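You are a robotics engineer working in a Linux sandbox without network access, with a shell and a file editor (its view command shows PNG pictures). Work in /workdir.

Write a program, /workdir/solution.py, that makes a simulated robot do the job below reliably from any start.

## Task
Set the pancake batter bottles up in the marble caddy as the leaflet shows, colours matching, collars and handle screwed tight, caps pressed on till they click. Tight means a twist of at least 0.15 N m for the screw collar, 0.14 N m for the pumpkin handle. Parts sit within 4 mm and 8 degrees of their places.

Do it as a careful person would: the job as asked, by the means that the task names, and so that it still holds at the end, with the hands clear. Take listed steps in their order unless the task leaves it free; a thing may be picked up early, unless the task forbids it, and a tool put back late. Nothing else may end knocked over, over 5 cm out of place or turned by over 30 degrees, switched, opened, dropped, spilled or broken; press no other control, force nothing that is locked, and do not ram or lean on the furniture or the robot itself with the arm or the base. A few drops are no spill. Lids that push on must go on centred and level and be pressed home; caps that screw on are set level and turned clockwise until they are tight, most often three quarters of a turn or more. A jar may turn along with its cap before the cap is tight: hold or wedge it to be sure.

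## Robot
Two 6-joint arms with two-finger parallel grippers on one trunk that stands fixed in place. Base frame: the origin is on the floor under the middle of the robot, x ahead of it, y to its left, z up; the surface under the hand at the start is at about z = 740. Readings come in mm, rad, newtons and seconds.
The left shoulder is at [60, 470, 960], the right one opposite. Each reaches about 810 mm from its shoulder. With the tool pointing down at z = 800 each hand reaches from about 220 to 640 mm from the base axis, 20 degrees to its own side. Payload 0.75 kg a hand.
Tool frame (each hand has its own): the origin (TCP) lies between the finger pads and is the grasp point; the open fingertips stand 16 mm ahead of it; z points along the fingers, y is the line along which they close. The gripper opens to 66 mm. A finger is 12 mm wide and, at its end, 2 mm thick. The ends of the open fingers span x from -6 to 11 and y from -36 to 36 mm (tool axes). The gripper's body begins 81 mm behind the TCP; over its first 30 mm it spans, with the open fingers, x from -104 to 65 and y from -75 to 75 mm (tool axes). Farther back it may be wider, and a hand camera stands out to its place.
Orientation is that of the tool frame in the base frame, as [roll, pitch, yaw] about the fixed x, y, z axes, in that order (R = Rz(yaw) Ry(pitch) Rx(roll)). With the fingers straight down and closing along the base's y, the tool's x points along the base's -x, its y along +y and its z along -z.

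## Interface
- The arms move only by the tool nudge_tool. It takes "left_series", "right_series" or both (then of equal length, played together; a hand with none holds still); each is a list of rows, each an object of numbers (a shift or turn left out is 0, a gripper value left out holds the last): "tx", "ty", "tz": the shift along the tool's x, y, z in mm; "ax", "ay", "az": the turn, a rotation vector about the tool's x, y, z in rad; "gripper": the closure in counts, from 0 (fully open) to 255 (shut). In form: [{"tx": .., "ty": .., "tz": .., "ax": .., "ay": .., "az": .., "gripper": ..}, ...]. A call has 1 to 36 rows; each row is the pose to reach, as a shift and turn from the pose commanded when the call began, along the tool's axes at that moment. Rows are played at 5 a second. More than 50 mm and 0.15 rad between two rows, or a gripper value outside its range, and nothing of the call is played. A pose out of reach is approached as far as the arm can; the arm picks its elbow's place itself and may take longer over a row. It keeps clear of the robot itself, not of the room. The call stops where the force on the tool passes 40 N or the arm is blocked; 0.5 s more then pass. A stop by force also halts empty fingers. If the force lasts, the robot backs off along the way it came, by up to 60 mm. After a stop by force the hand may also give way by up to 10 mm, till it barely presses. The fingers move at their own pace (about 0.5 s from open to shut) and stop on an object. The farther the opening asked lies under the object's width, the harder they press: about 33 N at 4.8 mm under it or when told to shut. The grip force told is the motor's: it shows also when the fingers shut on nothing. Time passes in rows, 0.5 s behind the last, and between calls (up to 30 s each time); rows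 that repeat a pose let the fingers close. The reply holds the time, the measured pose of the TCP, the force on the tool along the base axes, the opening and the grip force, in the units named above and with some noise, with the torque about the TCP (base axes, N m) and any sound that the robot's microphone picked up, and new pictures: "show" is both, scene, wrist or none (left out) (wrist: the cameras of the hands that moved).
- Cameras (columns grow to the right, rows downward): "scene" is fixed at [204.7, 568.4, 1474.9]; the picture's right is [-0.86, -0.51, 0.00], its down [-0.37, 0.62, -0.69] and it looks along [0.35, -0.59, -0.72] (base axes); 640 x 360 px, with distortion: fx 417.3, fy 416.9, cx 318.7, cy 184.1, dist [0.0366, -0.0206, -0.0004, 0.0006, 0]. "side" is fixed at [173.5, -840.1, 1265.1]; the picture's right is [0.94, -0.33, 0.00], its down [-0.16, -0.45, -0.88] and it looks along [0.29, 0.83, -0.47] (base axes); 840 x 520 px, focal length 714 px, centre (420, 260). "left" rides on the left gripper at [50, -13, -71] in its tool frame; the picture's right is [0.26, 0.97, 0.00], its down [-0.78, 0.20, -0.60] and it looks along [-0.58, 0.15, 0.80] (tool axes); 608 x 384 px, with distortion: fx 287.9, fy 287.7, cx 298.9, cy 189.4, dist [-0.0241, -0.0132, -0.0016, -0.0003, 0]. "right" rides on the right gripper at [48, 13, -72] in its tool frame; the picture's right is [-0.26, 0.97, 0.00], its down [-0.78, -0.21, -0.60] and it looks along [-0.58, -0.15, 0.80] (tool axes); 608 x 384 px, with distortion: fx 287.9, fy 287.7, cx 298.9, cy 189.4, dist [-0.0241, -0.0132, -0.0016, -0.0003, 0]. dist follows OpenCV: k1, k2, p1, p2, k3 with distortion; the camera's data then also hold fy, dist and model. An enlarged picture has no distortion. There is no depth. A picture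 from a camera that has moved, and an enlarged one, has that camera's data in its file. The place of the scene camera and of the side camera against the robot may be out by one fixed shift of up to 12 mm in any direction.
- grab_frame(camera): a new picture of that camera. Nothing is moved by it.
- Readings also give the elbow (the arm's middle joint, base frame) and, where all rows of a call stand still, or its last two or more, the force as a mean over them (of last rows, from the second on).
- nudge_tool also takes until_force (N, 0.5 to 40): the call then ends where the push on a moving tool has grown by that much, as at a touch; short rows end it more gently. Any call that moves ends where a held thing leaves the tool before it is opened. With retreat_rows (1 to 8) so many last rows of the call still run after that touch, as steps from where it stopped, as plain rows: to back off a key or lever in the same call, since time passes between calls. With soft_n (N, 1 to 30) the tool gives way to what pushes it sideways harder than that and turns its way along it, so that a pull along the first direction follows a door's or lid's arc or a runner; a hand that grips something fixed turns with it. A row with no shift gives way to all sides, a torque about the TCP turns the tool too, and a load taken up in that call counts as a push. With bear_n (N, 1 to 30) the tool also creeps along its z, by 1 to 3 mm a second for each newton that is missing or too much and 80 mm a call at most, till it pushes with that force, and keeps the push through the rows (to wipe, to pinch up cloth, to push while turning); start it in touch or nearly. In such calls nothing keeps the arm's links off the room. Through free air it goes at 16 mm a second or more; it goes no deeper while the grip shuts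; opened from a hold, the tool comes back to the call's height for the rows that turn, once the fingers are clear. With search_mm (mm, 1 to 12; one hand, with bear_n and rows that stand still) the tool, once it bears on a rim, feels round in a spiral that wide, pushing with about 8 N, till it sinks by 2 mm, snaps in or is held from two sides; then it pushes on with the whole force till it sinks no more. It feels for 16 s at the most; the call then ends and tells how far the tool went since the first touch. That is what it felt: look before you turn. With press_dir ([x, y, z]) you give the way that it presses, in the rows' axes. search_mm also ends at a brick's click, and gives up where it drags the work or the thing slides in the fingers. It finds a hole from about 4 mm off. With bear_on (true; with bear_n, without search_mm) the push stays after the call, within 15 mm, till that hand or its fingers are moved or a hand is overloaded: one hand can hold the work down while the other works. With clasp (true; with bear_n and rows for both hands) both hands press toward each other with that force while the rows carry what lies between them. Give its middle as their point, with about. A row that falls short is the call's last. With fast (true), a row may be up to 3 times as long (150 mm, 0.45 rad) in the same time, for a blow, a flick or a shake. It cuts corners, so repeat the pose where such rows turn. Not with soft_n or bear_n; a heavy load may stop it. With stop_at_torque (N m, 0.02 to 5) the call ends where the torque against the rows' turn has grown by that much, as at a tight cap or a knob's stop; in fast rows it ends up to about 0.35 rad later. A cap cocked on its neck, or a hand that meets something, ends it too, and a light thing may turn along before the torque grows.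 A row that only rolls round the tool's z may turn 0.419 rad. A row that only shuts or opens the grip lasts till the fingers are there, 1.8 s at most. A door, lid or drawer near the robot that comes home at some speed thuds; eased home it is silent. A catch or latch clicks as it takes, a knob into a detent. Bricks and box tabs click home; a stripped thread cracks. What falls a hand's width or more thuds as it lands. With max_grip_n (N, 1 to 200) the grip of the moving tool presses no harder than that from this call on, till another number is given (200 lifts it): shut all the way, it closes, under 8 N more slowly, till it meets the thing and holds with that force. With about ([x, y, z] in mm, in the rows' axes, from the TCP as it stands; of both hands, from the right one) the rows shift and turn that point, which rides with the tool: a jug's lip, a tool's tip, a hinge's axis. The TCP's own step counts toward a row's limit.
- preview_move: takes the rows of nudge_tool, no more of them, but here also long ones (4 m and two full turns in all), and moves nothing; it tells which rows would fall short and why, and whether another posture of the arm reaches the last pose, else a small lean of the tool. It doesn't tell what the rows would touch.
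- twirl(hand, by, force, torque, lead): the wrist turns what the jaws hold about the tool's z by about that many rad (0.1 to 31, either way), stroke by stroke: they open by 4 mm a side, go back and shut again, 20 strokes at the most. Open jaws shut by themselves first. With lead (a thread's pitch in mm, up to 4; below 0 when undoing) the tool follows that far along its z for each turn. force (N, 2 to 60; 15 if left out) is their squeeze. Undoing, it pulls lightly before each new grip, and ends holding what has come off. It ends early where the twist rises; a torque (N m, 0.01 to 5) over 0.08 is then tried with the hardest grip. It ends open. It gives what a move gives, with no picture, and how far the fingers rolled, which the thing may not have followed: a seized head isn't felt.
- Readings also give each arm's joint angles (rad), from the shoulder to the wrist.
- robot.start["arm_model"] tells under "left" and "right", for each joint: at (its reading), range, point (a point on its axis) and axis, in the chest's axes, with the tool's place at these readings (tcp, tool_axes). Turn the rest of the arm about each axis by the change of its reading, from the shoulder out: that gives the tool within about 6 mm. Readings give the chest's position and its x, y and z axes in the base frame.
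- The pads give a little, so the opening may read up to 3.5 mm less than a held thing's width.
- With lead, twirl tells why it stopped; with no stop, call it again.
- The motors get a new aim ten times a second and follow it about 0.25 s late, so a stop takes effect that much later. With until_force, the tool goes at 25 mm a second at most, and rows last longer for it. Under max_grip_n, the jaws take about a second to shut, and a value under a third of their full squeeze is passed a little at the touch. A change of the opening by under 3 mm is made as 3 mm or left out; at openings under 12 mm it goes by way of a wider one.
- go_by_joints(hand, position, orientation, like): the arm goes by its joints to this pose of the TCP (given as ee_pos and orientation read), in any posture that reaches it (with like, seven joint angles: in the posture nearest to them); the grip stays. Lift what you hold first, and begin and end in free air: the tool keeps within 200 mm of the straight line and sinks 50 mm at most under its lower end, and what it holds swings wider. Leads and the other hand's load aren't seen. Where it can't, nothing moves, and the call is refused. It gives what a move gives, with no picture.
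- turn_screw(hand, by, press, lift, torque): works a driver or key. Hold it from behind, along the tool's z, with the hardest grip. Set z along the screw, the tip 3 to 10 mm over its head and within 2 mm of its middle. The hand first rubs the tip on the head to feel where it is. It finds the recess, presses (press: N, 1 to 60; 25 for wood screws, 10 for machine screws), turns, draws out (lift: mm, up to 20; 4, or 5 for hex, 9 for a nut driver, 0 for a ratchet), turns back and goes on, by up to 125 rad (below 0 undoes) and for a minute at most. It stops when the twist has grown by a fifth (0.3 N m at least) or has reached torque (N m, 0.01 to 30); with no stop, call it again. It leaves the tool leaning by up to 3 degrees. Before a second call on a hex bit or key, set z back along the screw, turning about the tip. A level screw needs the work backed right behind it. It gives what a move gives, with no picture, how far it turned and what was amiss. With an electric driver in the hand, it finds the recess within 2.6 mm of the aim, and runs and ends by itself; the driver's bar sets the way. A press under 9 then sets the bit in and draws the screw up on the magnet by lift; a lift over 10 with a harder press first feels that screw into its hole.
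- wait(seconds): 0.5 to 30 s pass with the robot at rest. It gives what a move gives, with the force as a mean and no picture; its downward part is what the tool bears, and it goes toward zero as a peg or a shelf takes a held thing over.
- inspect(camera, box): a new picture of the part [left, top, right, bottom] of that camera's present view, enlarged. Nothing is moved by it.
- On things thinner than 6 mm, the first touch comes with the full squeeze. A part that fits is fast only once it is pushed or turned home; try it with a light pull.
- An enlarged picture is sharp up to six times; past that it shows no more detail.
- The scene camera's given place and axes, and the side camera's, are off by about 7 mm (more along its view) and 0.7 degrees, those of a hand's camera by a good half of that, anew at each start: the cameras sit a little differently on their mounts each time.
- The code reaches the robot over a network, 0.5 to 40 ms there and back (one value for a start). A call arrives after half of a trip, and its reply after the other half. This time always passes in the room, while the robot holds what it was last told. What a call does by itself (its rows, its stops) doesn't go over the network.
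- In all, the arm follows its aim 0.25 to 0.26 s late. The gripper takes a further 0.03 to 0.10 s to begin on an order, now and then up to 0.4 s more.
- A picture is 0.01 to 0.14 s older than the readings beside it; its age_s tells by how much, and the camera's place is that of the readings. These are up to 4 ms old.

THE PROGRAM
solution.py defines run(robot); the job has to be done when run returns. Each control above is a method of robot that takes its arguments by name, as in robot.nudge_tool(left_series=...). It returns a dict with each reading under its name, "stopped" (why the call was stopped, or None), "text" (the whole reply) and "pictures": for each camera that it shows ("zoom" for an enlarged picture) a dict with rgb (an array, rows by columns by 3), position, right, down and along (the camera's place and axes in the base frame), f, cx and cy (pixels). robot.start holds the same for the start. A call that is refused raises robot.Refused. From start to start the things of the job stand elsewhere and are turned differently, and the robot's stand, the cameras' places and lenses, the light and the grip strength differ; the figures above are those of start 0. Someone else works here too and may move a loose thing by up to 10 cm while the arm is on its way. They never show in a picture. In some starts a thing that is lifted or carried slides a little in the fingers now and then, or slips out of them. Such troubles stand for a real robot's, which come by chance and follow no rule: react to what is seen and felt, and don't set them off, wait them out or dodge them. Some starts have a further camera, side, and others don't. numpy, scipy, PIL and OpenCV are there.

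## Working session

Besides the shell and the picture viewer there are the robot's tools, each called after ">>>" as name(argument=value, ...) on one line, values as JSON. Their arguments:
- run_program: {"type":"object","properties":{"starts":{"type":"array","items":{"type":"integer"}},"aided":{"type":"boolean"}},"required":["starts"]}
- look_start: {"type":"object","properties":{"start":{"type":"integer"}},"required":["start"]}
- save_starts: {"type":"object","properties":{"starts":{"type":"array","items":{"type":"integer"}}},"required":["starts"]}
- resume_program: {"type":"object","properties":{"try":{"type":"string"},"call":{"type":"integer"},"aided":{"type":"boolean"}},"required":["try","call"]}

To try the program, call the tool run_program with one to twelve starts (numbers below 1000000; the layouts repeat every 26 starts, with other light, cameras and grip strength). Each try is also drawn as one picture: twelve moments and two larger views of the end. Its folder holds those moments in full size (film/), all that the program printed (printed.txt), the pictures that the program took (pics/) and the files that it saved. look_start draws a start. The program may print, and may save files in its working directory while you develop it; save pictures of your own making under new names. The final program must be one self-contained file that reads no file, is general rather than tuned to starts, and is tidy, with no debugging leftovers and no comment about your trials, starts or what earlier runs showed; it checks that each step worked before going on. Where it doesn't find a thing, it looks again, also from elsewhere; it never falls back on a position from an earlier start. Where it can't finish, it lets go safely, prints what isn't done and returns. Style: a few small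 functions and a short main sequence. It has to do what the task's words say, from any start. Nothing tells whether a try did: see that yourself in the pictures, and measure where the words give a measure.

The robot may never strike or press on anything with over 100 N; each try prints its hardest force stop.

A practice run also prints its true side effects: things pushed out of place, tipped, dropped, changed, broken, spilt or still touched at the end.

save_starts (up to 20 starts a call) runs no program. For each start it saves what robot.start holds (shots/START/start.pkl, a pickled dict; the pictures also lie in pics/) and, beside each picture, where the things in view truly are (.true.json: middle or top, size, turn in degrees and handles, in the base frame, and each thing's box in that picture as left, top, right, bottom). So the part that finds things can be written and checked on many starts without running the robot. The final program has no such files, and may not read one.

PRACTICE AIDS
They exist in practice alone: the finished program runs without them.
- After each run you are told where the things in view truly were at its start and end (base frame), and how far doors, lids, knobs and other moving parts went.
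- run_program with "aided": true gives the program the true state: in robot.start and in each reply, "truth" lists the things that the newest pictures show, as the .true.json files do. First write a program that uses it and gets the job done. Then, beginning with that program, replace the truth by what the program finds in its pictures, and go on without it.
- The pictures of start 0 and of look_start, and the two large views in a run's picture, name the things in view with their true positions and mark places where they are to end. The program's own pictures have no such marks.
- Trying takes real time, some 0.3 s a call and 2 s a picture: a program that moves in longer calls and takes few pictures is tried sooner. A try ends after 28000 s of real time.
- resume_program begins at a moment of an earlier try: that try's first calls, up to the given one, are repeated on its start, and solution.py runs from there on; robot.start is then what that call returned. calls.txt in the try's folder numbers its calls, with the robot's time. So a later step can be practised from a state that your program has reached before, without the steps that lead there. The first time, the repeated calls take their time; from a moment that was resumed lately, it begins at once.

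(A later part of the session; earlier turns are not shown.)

```bash
cd /workdir && ls runs src tools tmp && wc -l src/*.py tools/*.py
```

```text
runs:
003_start0
004_start0
005_start0
005_start15
005_start2
006_start0
007_start0
007_start17
007_start6
008_start100
008_start3
009_start100
009_start3
010_start0
010_start1
010_start2
010_start3
010_start4
010_start5
010_start6
010_start7
011_start0
011_start4
011_start7
012_start0
012_start4
012_start7
013_start7

src:
10_geom.py
20_arm.py
25_shapes.py
30_view.py
40_calib.py
50_fit.py
60_plan.py
70_cell.py
dev_a.py
dev_b.py
dev_survey.py
e1.py
e2.py
e3.py
e4.py
e5.py
x_base.py
x_kin.py

tmp:
a.png
b.png
fake
m.png
m0.png
m1.png
m2.png
mask0left.png
mask0right.png
mask1left.png
mask1right.png
mask2left.png
mask2right.png
mask3left.png
mask3right.png
t1.py
t10.py
t2.py
t3.py
t4.py
t5.py
t6.py
t7.py
t8.py
t9.py

tools:
ba.py
build.sh
camerr.py
dev.py
fake.py
fr.py
grip.py
kfit.py
layouts.py
lib.py
mont.py
off.py
prof.py
   70 src/10_geom.py
  164 src/20_arm.py
   86 src/25_shapes.py
   71 src/30_view.py
   47 src/40_calib.py
  102 src/50_fit.py
  103 src/60_plan.py
   82 src/70_cell.py
   47 src/dev_a.py
   14 src/dev_b.py
   28 src/dev_survey.py
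   24 src/e1.py
   21 src/e2.py
   17 src/e3.py
   27 src/e4.py
   16 src/e5.py
   35 src/x_base.py
   23 src/x_kin.py
   68 tools/ba.py
   28 tools/camerr.py
   88 tools/dev.py
   41 tools/fake.py
    5 tools/fr.py
   18 tools/grip.py
   48 tools/kfit.py
   12 tools/layouts.py
   67 tools/lib.py
   12 tools/mont.py
   11 tools/off.py
   17 tools/prof.py
 1392 total
```

```bash
cd /workdir && cat src/10_geom.py src/20_arm.py src/25_shapes.py
```

```text
"""Sets up the pancake batter set: bottles, nozzles, collars, caps, then the handle.

Lengths are in mm and angles in rad, in the base frame. Poses are 4 x 4 matrices.
"""
import itertools

import cv2
import numpy as np
from scipy.optimize import least_squares
from scipy.spatial import ConvexHull
from scipy.spatial.transform import Rotation

TABLE = 740.0
UP = np.array([0.0, 0.0, 1.0])
DEG = np.pi / 180


class Failed(Exception):
    """A step did not work."""


# ---------------------------------------------------------------- poses

def unit(v):
    return v / np.linalg.norm(v, axis=-1, keepdims=True)


def shift(x=0.0, y=0.0, z=0.0):
    pose = np.eye(4)
    pose[:3, 3] = x, y, z
    return pose


def turn(axis, angle):
    """Turn about the x, y or z axis (0, 1, 2); an array of angles gives an array of poses."""
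    pose = np.tile(np.eye(4), np.shape(angle) + (1, 1))
    i, j = (axis + 1) % 3, (axis + 2) % 3
    pose[..., i, i] = pose[..., j, j] = np.cos(angle)
    pose[..., j, i], pose[..., i, j] = np.sin(angle), -np.sin(angle)
    return pose


def as_pose(step):
    """The pose made of a shift and a rotation vector."""
    pose = shift(*step[:3])
    pose[:3, :3] = Rotation.from_rotvec(step[3:]).as_matrix()
    return pose


def as_step(pose):
    return np.r_[pose[:3, 3], Rotation.from_matrix(pose[:3, :3]).as_rotvec()]


def carry(pose, points):
    return points @ np.swapaxes(pose[..., :3, :3], -1, -2) + pose[..., None, :3, 3]


def between(a, b, share):
    return a @ as_pose(as_step(np.linalg.inv(a) @ b) * share)


def pointing(heading, tilt):
    """Fingers down, leaning by tilt toward heading, closing level, the camera underneath."""
    return turn(2, heading) @ turn(1, np.pi - tilt)


def lean(pose):
    return np.arccos(np.clip(pose[2, 2], -1, 1))


# ---------------------------------------------------------------- arms

UPPER_ARM, FOREARM, HAND_LENGTH = np.array([60.0, 0.0, 300.0]), 300.0, 199.7
JOINT_LOW = np.array([-2.9, -1.6, 0.42, -2.8, 0.2, -2.8])
JOINT_HIGH = np.array([2.9, 1.19, 2.85, 2.8, 2.05, 2.8])
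STIFFNESS = np.array([43.0, 265.0, 227.0, 10.4, 37.0, 10.4])
ROW_KEYS = ("tx", "ty", "tz", "ax", "ay", "az")
OPEN = 66.0


def links(shoulder, q):
    """Poses of the elbow, the wrist and the tool at the joint angles q."""
    q = np.moveaxis(q, -1, 0)
    elbow = shift(*shoulder) @ turn(2, q[0]) @ turn(1, q[1]) @ shift(*UPPER_ARM)
    wrist = elbow @ turn(1, q[2]) @ shift(z=FOREARM)
    return elbow, wrist, wrist @ turn(2, q[3]) @ turn(1, q[4]) @ turn(2, q[5]) @ shift(z=HAND_LENGTH)


def joints_for(shoulder, tool):
    """Joint angles (elbow up, wrist bent down) of tool poses; NaN where out of reach."""
    reach = tool[..., :3, 3] - HAND_LENGTH * tool[..., :3, 2] - shoulder
    span, upper = np.linalg.norm(reach, axis=-1), np.linalg.norm(UPPER_ARM)
    waist, slope = np.arctan2(reach[..., 1], reach[..., 0]), np.arccos(reach[..., 2] / span)
    with np.errstate(invalid="ignore"):
        lift = slope - np.arccos((upper ** 2 + span ** 2 - FOREARM ** 2) / (2 * upper * span))
        fore = slope + np.arccos((FOREARM ** 2 + span ** 2 - upper ** 2) / (2 * FOREARM * span))
    lift = lift - np.arctan2(UPPER_ARM[0], UPPER_ARM[2])
    m = turn(1, -fore) @ turn(2, -waist) @ tool
    return np.stack([waist, lift, fore - lift, np.arctan2(m[..., 1, 2], m[..., 0, 2]),
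                     np.arccos(np.clip(m[..., 2, 2], -1, 1)), np.arctan2(m[..., 2, 1], -m[..., 2, 0])], -1)


class Arm:
    """One arm. q holds the joint angles as read, aim the commanded ones, zero the encoders' errors."""

    def __init__(self, robot, name):
        self.robot, self.name, self.side = robot, name, 1 if name == "left" else -1
        self.shoulder = np.add(robot.start["chest position"], robot.start["arm_model"][name]["point"][1])
        self.zero, self.mount, self.stand = np.zeros(6), np.eye(4), np.eye(4)
        self.held, self.grasp = None, None
        self.read(robot.start)
        self.aim = self.q - self.sag(self.q)
        self.eye = np.linalg.inv(self.forward(self.q)) @ camera_pose(robot.start["pictures"][name])

    def forward(self, q):
        return self.stand @ links(self.shoulder, q)[2]

    def solve(self, tool):
        """The readings at which the tool truly has this pose."""
        return joints_for(self.shoulder, np.linalg.inv(self.stand) @ tool) - self.zero

    @property
    def tool(self):
        return self.forward(self.q + self.zero)

    def read(self, reply):
        get = lambda key: np.array(reply[f"{self.name}_{key}"], float)
        told = shift(*get("ee_pos"))
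        told[:3, :3] = Rotation.from_euler("xyz", get("orientation")).as_matrix()
        coarse = np.delete(get("joint angles"), 2) * [-self.side, 1, 1, -self.side, 1, -self.side]
        step = np.r_[as_step(np.linalg.inv(self.forward(coarse)) @ self.stand @ told), np.zeros(6)]
        weight = 1 / np.repeat([0.1, 0.001, 0.003], [3, 3, 6])
        self.q = coarse + np.linalg.lstsq(np.r_[self.jacobian(coarse), np.eye(6)] * weight[:, None], step * weight)[0]
        self.force, self.torque = get("force"), get("ft_torque")
        self.width, self.squeeze = float(get("grip_width")), float(get("finger_force"))

    def jacobian(self, q):
        """The tool's motion, in its own axes, for a turn of each joint."""
        moved = np.linalg.inv(self.forward(q)) @ self.forward(q + 1e-5 * np.eye(6))
        return np.array([as_step(m) for m in moved]).T / 1e-5

    def sag(self, q):
        """How far the joints hang off their aim under the arm's weight."""
        elbow, wrist, tool = (np.hypot(*(link[:2, 3] - self.shoulder[:2])) for link in links(self.shoulder, q))
        return np.array([0, 2.6e-5 * (elbow + wrist) + 1.0e-5 * tool, 0.007, 0, 0.004, 0])

    def slack(self, q):
        """How far the joints trail their aim by friction."""
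        return np.array([0.004, 0.55 * self.sag(q)[1], 0.008, 0.003, 0.003, 0.005])

    def aims(self, path):
        """The aims that lead the joints along the path in spite of sag and friction."""
        at, lead, aims = self.q, np.zeros(6), []
        for q in path:
            moves = np.abs(q - at) > 0.001
            at, lead = np.where(moves, q, at), np.where(moves, np.sign(q - at), lead)
            aims.append(q - self.sag(q) + 0.9 * lead * self.slack(q))
        return aims

    def rows(self, aims, widths=None):
        back = np.linalg.inv(self.forward(self.aim))
        rows = [dict(zip(ROW_KEYS, as_step(back @ self.forward(aim)).tolist())) for aim in aims]
        for row, width in zip(rows, widths or ()):
            if width is not None:
                row["gripper"] = round(255 * (1 - np.clip(width / OPEN, 0, 1)))
        return rows

    def rest_aim(self, travel):
        """After a free move, the readings tell where the aim must lie."""
        centre, slack = self.q - self.sag(self.q), self.slack(self.q)
        lead = np.clip(self.aim - centre, -1.3 * slack, 1.3 * slack)
        self.aim = centre + np.where(np.abs(travel) > 0.01, (lead + np.sign(travel) * slack) / 2, lead)

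    def play(self, aims, widths=None, **options):
        """Plays the aims as rows; tells whether they ran to their end."""
        for i in range(0, len(aims), 36):
            rows = self.rows(aims[i:i + 36], widths and widths[i:i + 36])
            self.reply = self.robot.nudge_tool(**{self.name + "_series": rows}, **options)
            self.read(self.reply)
            self.aim = self.q - self.sag(self.q) if self.reply["stopped"] else aims[i:i + 36][-1]
            if self.reply["stopped"]:
                return False
        return True

    def sweep(self, start, goal, mm=40, rad=0.12):
        """Joint angles on the straight way from start to goal, a row apart."""
        fine = self.forward(np.linspace(start, goal, 9))
        steps = np.array([as_step(s) for s in np.linalg.inv(fine[:-1]) @ fine[1:]])
        count = 8 * max(np.linalg.norm(steps[:, :3], axis=1).max() / mm, np.linalg.norm(steps[:, 3:], axis=1).max() / rad,
                        np.abs(goal - start).max() / 1.6)
        return list(np.linspace(start, goal, int(count) + 2)[1:])

    def line(self, start, goal, mm=20):
        """Joint angles that take the tool along a straight line, a row apart."""
        step = as_step(np.linalg.inv(start) @ goal)
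        count = int(max(np.linalg.norm(step[:3]) / mm, np.linalg.norm(step[3:]) / 0.1)) + 1
        path = [self.solve(between(start, goal, (i + 1) / count)) for i in range(count)]
        if np.isnan(path).any():
            raise Failed(f"out of the {self.name} arm's reach")
        return path

    def follow(self, path, width=None, **options):
        """Moves through free air."""
        before = path[-2] if len(path) > 1 else self.q
        path = list(path) + [path[-1]]
        done = self.play(self.aims(path), [width] * len(path), **options)
        if done:
            self.rest_aim(path[-1] - before)
        return done

    def settle(self, goal, across=0.5, height=2.0):
        """Brings the TCP to the goal; the wrist, which sticks least, does the last millimetres."""
        for _ in range(8):
            tool = self.tool
            miss = goal[:3, 3] - tool[:3, 3]
            twist = np.linalg.norm(as_step(np.linalg.inv(tool) @ goal)[3:])
            if np.hypot(*miss[:2]) > 2.5 or abs(miss[2]) > height or twist > 1.2 * DEG:
                step = self.solve(goal) - self.q
            elif np.hypot(*miss[:2]) > across:
                step, jacobian = np.zeros(6), self.jacobian(self.q + self.zero)[:, 3:]
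                step[3:] = np.linalg.solve(np.r_[(tool[:3, :3] @ jacobian[:3])[:2], jacobian[5:]], [*miss[:2], 0])
            else:
                return
            self.follow([self.q + step])

    def strain(self, q, force):
        """How far the aim has to lie beyond q for the tool to push down with this force."""
        torque = -force * (self.forward(q)[:3, :3] @ self.jacobian(q)[:3])[2] / 1000
        return torque / STIFFNESS

    def grip(self, width, force=200):
        self.play([self.aim], [width], max_grip_n=force)


# ---------------------------------------------------------------- shapes

TONES = {"purple": (0.3, -1.0, 0.7), "green": (-0.4, 1.0, -0.6), "orange": (0.8, -0.3, -0.5), "dark": (-0.3, -0.3, -0.3)}
COLOURS = ("purple", "green", "orange")
POCKETS = {"purple": (58.0, 0.0), "green": (-29.0, -50.2), "orange": (-29.0, 50.2)}
DOTS = {"purple": (58.5, 36.8), "green": (-64.6, -35.1), "orange": (-64.6, 35.1)}
CADDY_TOP = 35.0
# Where a thing is gripped: height on its axis, width there, and how far the fingertips reach past that point.
GRIPS = {"bottle": (98.5, 27.0, 9.0), "nozzle": (34.0, 8.0, 5.0), "collar": (12.0, 38.0, 8.0), "cap": (12.0, 16.0, 7.0),
         "handle": (150.0, 42.0, 13.0)}


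class Piece:
    """A convex piece of a thing; a flat one is a mark on it. tone names its colour, if it has a telling one."""

    def __init__(self, points, tone=None):
        self.points, self.tone = np.array(points, float), tone
        self.middle = self.points.mean(0)
        self.radius = np.linalg.norm(self.points - self.middle, axis=1).max()
        self.flat = np.ptp(self.points[:, 2]) == 0
        self.planes = None if self.flat else np.unique(ConvexHull(self.points).equations.round(4), axis=0)

    def hides(self, eye, points, margin):
        """Which of the points lie behind this piece, grown by the margin; all in its own axes."""
        start = self.planes @ np.r_[eye, 1] - margin
        slope = (points - eye) @ self.planes[:, :3].T + 1e-9
        reach = -start / slope
        return np.where(slope < 0, reach, 0).max(1) < np.where(slope > 0, reach, 1).min(1).clip(None, 1)


def turned(*profile, at=(0.0, 0.0), sides=40):
    """Points of a turned piece from its (radius, height) pairs."""
    angle = np.arange(sides) * 2 * np.pi / sides
    return np.concatenate([np.c_[at[0] + r * np.cos(angle), at[1] + r * np.sin(angle), np.full(sides, z)] for r, z in profile])


def square(half, corner, z, at=(0.0, 0.0)):
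    points = turned((corner, z), sides=20) @ turn(2, np.pi / 20)[:3, :3]
    points[:, :2] += np.sign(points[:, :2]) * (half - corner) + at
    return points


def pieces_of(kind, colour):
    if kind == "bottle":
        return [Piece(np.r_[square(21, 5, 0), square(22, 6, 2), square(22, 6, 74), turned((14, 86))], colour),
                Piece(turned((13.5, 86), (13.5, 102))), Piece(turned((8.2, 102), (8.2, 108), (6.2, 110)))]
    if kind == "nozzle":
        return [Piece(turned((13, 0), (13, 2))), Piece(turned((10.5, 2), (10.5, 11), (6, 26))),
                Piece(turned((4, 26), (4, 37), (3, 38)))]
    if kind == "collar":
        return [Piece(turned((19, 0), (19, 18), (18, 20)), colour), Piece(turned((11.2, 20)))]
    if kind == "cap":
        return [Piece(turned((8, 0), (8, 17), (6, 21)), colour)]
    if kind == "handle":
        bulge = [(21 * np.cos(a), 150 + 17 * np.sin(a)) for a in np.linspace(-1.2, 1.2, 9)]
        return [Piece(turned((7, 0), (7, 135)), "dark"), Piece(turned(*bulge), "orange")]
    if kind == "caddy":
        return [Piece(turned((99.6, 0), (99.6, 35), sides=90)), Piece(turned((3.9, 35), (3.9, 48.5), (2.7, 50))),
                *(Piece(square(22.5, 0.1, 33.8, at), "dark") for at in POCKETS.values()),
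                *(Piece(turned((6, 35.5), at=at), colour) for colour, at in DOTS.items())]
    return [Piece(np.r_[square(32, 5, 0), square(32, 5, 40)], "orange"), Piece(turned((8, 40)), "dark")]


class Thing:
    """A thing on the table. Its z is its own axis, with the origin in the middle of its foot."""

    def __init__(self, kind, colour=None, pose=None):
        self.kind, self.colour, self.pose = kind, colour, pose
        self.pieces = pieces_of(kind, colour)

    def stepped(self, step):
        """The pose after a shift and a turn in its own axes, about the point where it is gripped."""
        pivot = GRIPS.get(self.kind, (0,))[0]
        return self.pose @ shift(z=pivot) @ as_pose(step) @ shift(z=-pivot)

    def __str__(self):
        return f"{self.colour or ''} {self.kind}".strip()


FINGER = Piece([(-3, 0, 16), (9, 0, 16), (-3, 2, 16), (9, 2, 16), (31, 0, -50), (31, 22, -50), (-25, 0, -50), (-25, 22, -50)])


def fingers(tool, width):
    return [(FINGER, tool @ np.diag([1, side, 1, 1]) @ shift(y=width / 2)) for side in (1, -1)]
```

```bash
cd /workdir && cat src/30_view.py src/40_calib.py src/50_fit.py
```

```text
# ---------------------------------------------------------------- pictures

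def camera_pose(picture):
    pose = shift(*picture["position"])
    pose[:3, :3] = Rotation.from_matrix(np.c_[picture["right"], picture["down"], picture["along"]]).as_matrix()
    return pose


class View:
    """A picture from a hand's camera, freed of distortion."""

    def __init__(self, arm, picture, arms):
        self.arm, self.hands = arm, {a: (a.q, a.width) for a in (arm, *arms)}
        self.on_tool = np.linalg.inv(arm.forward(arm.q)) @ arm.stand @ camera_pose(picture)
        self.focal = np.array([picture["f"], picture.get("fy", picture["f"])])
        self.centre = np.array([picture["cx"], picture["cy"]])
        self.rgb, self.blurs = picture["rgb"], {}
        self.size = np.array(self.rgb.shape[1::-1])
        if "dist" in picture:
            lens = np.r_[np.c_[np.diag(self.focal), self.centre], [[0, 0, 1]]]
            self.rgb = cv2.undistort(self.rgb, lens, np.array(picture["dist"], float))
        self.place()

    def place(self):
        """Works out where the camera and the fingers were, by the arms' calibration."""
        tools = {arm: arm.forward(q + arm.zero) for arm, (q, _) in self.hands.items()}
        self.fingers = [f for arm, (_, width) in self.hands.items() for f in fingers(tools[arm], width)]
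        self.pose = tools[self.arm] @ self.arm.mount @ self.on_tool
        self.inverse, self.eye = np.linalg.inv(self.pose), self.pose[:3, 3]
        return self.pose

    def project(self, points):
        seen = carry(self.inverse, points)
        return seen[..., :2] / np.maximum(seen[..., 2:], 1.0) * self.focal + self.centre

    def rays(self, pixels):
        """Directions of pixels in the camera's axes."""
        return unit(np.c_[(pixels - self.centre) / self.focal, np.ones(len(pixels))])

    def scale(self, point):
        """Pixels to a millimetre at this point."""
        return self.focal[0] / np.linalg.norm(point - self.eye)

    def blurred(self, width):
        key = round(3 * np.log(width))
        if key not in self.blurs:
            self.blurs[key] = cv2.GaussianBlur(self.rgb.astype(np.float32), (0, 0), np.exp(key / 3))
        return self.blurs[key]

    @property
    def clear(self):
        """A mask of what the hand's own fingers leave free."""
        mask = np.ones(self.rgb.shape[:2], np.uint8)
        for piece, pose in self.fingers[:2]:
            cv2.fillConvexPoly(mask, cv2.convexHull(self.project(carry(pose, piece.points)).astype(np.int32)), 0)
        return cv2.erode(mask, np.ones((25, 25)))

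    def shows(self, points, solids=()):
        """Which points are in the picture, and behind no finger and none of the solids."""
        seen = (np.abs(self.project(points) - self.size / 2) < self.size / 2 - 5).all(-1)
        ways = unit(points - self.eye)
        for margin, group in ((1.5, self.fingers), (-0.15, solids)):
            for piece, pose in group:
                middle = pose[:3, :3] @ piece.middle + pose[:3, 3] - self.eye
                near = seen & (middle @ middle - (ways @ middle) ** 2 < (piece.radius + 3) ** 2)
                if near.any():
                    own = carry(np.linalg.inv(pose), np.r_[[self.eye], points[near]])
                    seen[near] = ~piece.hides(own[0], own[1:], margin)
        return seen


# ---------------------------------------------------------------- calibration

def features(view):
    grey = cv2.cvtColor(view.rgb, cv2.COLOR_RGB2GRAY)
    keys, words = cv2.SIFT_create(1200, contrastThreshold=0.02).detectAndCompute(grey, view.clear)
    if len(keys) < 20:
        return None
    return view.rays(np.array([key.pt for key in keys]) - 0.25), np.sqrt(words / words.sum(1, keepdims=True))


def matches(first, second):
    """The rays in which two views see the same spots."""
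    likeness = first[1] @ second[1].T
    best, gap = likeness.argmax(1), 1 - np.partition(likeness, -2, axis=1)[:, -2:]
    sure = (gap[:, 1] < 0.6 * gap[:, 0]) & (likeness.argmax(0)[best] == np.arange(len(best)))
    return np.stack([first[0][sure], second[0][best[sure]]], 1)


def calibrate(arms, views):
    """Finds the encoders' and the camera mounts' errors that make the views agree."""
    found = [(i, spots) for i, spots in enumerate(map(features, views)) if spots]
    pairs = [((i, j), matches(a, b)) for (i, a), (j, b) in itertools.combinations(found, 2)]
    pairs = [(pair, rays) for pair, rays in pairs if len(rays) >= 12]
    index = np.concatenate([np.tile(pair, (len(rays), 1)) for pair, rays in pairs])
    rays = np.concatenate([rays for _, rays in pairs])
    spread = np.tile(np.repeat([0.02, 0.05, 3.0, 0.008], 3), 2)

    def sights(x):
        for arm, errors in zip(arms, (x * spread).reshape(2, 12)):
            arm.zero, arm.mount = errors[:6], as_pose(errors[6:])
        poses = np.array([view.place() for view in views])[index]
        return poses[..., :3, 3], np.einsum("nvij,nvj->nvi", poses[..., :3, :3], rays)

    def misses(x):
        places, ways = sights(x)
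        normals = np.cross(unit(places[:, :1] - places[:, 1:]), ways)
        return np.einsum("ni,ni->n", normals[:, 0], ways[:, 1]) / np.linalg.norm(normals, axis=(1, 2)) * views[0].focal[0]

    x = np.zeros(24)
    for scale in np.geomspace(20, 0.3, 24):
        miss = misses(x)
        slopes = np.array([misses(x + 1e-3 * e) - miss for e in np.eye(24)]) / 1e-3
        weight = 0.1 / (scale ** 2 + miss ** 2)
        x = x - np.linalg.solve(slopes * weight @ slopes.T + np.eye(24), slopes @ (weight * miss) + x)
    return misses(x), index


# ---------------------------------------------------------------- fitting shapes to pictures

def outline(thing, view, others=(), spacing=1.5):
    """The thing's edges as the view would show them: points, their outward normals in the picture, and tones."""
    found, solids = [], [(piece, t.pose) for t in (thing, *others) for piece in t.pieces if not piece.flat]
    for piece in thing.pieces:
        corners = carry(thing.pose, piece.points)
        pixels = view.project(corners)
        ring = cv2.convexHull(pixels.astype(np.float32), returnPoints=False)[:, 0]
        corners, sides = corners[np.r_[ring, ring[0]]], np.diff(pixels[np.r_[ring, ring[0]]], axis=0)
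        way = np.r_[0, np.cumsum(np.linalg.norm(sides, axis=1) + 1e-6)]
        stops = np.arange(0.1, way[-1], max(spacing * view.scale(corners[0]), way[-1] / 100, 2))
        points = np.stack([np.interp(stops, way, c) for c in corners.T], 1)
        normals = unit(sides[np.searchsorted(way, stops) - 1] + 1e-9) @ [[0, -1], [1, 0]]
        found.append(np.c_[points, normals, np.tile((*TONES.get(piece.tone, (0, 0, 0)), piece.flat), (len(stops), 1))])
    found = np.concatenate(found)
    sunk = found[:, 8:] * 2 * thing.pose[:3, 2]
    return np.split(found[view.shows(found[:, :3] + sunk, solids), :8], [3, 5], axis=1)


def contrast(picture, pixels, normals, tones):
    """How clearly an edge with these normals, and this tone inside it, runs through the pixels."""
    def rise(way):
        inner, outer = ((pixels + side * way).astype(np.float32) for side in (-0.7, 0.7))
        return cv2.remap(picture, inner, None, cv2.INTER_LINEAR) - cv2.remap(picture, outer, None, cv2.INTER_LINEAR)

    across, along, toned = rise(normals), rise(normals @ [[0, 1], [-1, 0]]), tones.any(-1)
    return np.where(toned, (across * tones).sum(-1) - 0.5 * np.abs((along * tones).sum(-1)),
                    (np.linalg.norm(across, axis=-1) - np.linalg.norm(along, axis=-1)) / 1.7)


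def slopes(thing, view, points):
    """How the points' pixels move with each of the six steps of the thing's pose."""
    own, pixels = carry(np.linalg.inv(thing.pose), points), view.project(points)
    return np.stack([view.project(carry(thing.stepped(1e-3 * e), own)) - pixels for e in np.eye(6)], -1) / 1e-3


def agreement(thing, views, others=(), steps=np.zeros((1, 6)), blur=0.5):
    """How much of the thing's outline the views bear out, for each small step of its pose."""
    total, count = np.zeros(len(steps)), 15
    for view in views:
        points, normals, tones = outline(thing, view, others, 3.0)
        if len(points) > 3:
            width = max(blur * view.scale(points[0]), 0.8)
            pixels = view.project(points) + (slopes(thing, view, points) @ steps.T).transpose(2, 0, 1)
            total += np.tanh(contrast(view.blurred(width), pixels, normals, tones) * width / 6).sum(1)
            count += len(points)
    return total / count


def search(thing, views, doubt, others=()):
    """Tries many poses within the doubt, ever more finely, and keeps the one that agrees best."""
    draws = np.random.default_rng(0).normal(size=(4, 1000, 6))
    draws[:, 0] = 0
    for draw, share in zip(draws, (1.0, 0.6, 0.3, 0.15)):
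        steps = draw * share * doubt
        scores = agreement(thing, views, others, steps, max(0.3 * share * max(doubt[:3]), 0.4))
        thing.pose = thing.stepped(steps[np.argmax(scores - 0.003 * (draw ** 2).sum(1))])


def edges_near(view, pixels, normals, tones, near):
    """How far along its normal each pixel lies from an edge, and how clear that edge is."""
    scan, width = np.linspace(-2.5, 2.5, 21) * near, max(near / 3, 0.8)
    edge = contrast(view.blurred(width), pixels + scan[:, None, None] * normals, normals, tones) * width
    peak = (edge[1:-1] > edge[:-2]) & (edge[1:-1] >= edge[2:])
    clear = peak * np.tanh(edge[1:-1].clip(0) / 10) * np.exp(-0.5 * (scan[1:-1, None] / near) ** 2)
    best, each = clear.argmax(0), np.arange(len(pixels))
    low, top, high = (edge[best + i, each] for i in range(3))
    fine = np.clip((high - low) / np.maximum(4 * top - 2 * low - 2 * high, 1e-6), -1, 1)
    return scan[best + 1] + (scan[1] - scan[0]) * fine, clear[best, each]


def refine(things, views, doubts, others=()):
    """Moves the things' outlines onto the edges nearby. Each camera may stand a little off its place."""
    count = 6 * len(things)
    spread = np.r_[np.ravel(doubts), np.full(3 * len(views), 0.6)]
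    drift = np.zeros(len(spread))
    for reach in (1.5, 1.0, 0.7, 0.5, 0.35, 0.3):
        normal, pull = np.diag(spread ** -2.0), -drift / spread ** 2
        for (k, thing), (v, view) in itertools.product(enumerate(things), enumerate(views)):
            points, normals, tones = outline(thing, view, [t for t in (*things, *others) if t is not thing])
            if len(points) > 3:
                scale, camera = view.scale(points[0]), slice(count + 3 * v, count + 3 * v + 3)
                miss, clear = edges_near(view, view.project(points - drift[camera]), normals, tones, max(reach * scale, 0.8))
                rows = np.zeros((len(points), len(spread)))
                rows[:, 6 * k:6 * k + 6] = np.einsum("ni,nij->nj", normals, slopes(thing, view, points))
                rows[:, camera] = -rows[:, 6 * k:6 * k + 3] @ thing.pose[:3, :3].T
                weight = clear / (1 + (0.4 * scale) ** 2)
                normal, pull = normal + rows.T * weight @ rows, pull + rows.T @ (weight * miss)
        step = np.linalg.solve(normal, pull)
        drift += step
        for thing, own in zip(things, step[:count].reshape(-1, 6)):
            thing.pose = thing.stepped(own)
    return drift[count:].reshape(-1, 3), np.sqrt(np.diag(np.linalg.inv(normal)))[:count]


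def fit(things, views, doubts, others=()):
    for thing, doubt in zip(things, doubts):
        search(thing, views, np.array(doubt), [t for t in (*things, *others) if t is not thing])
    return refine(things, views, doubts, others)
```

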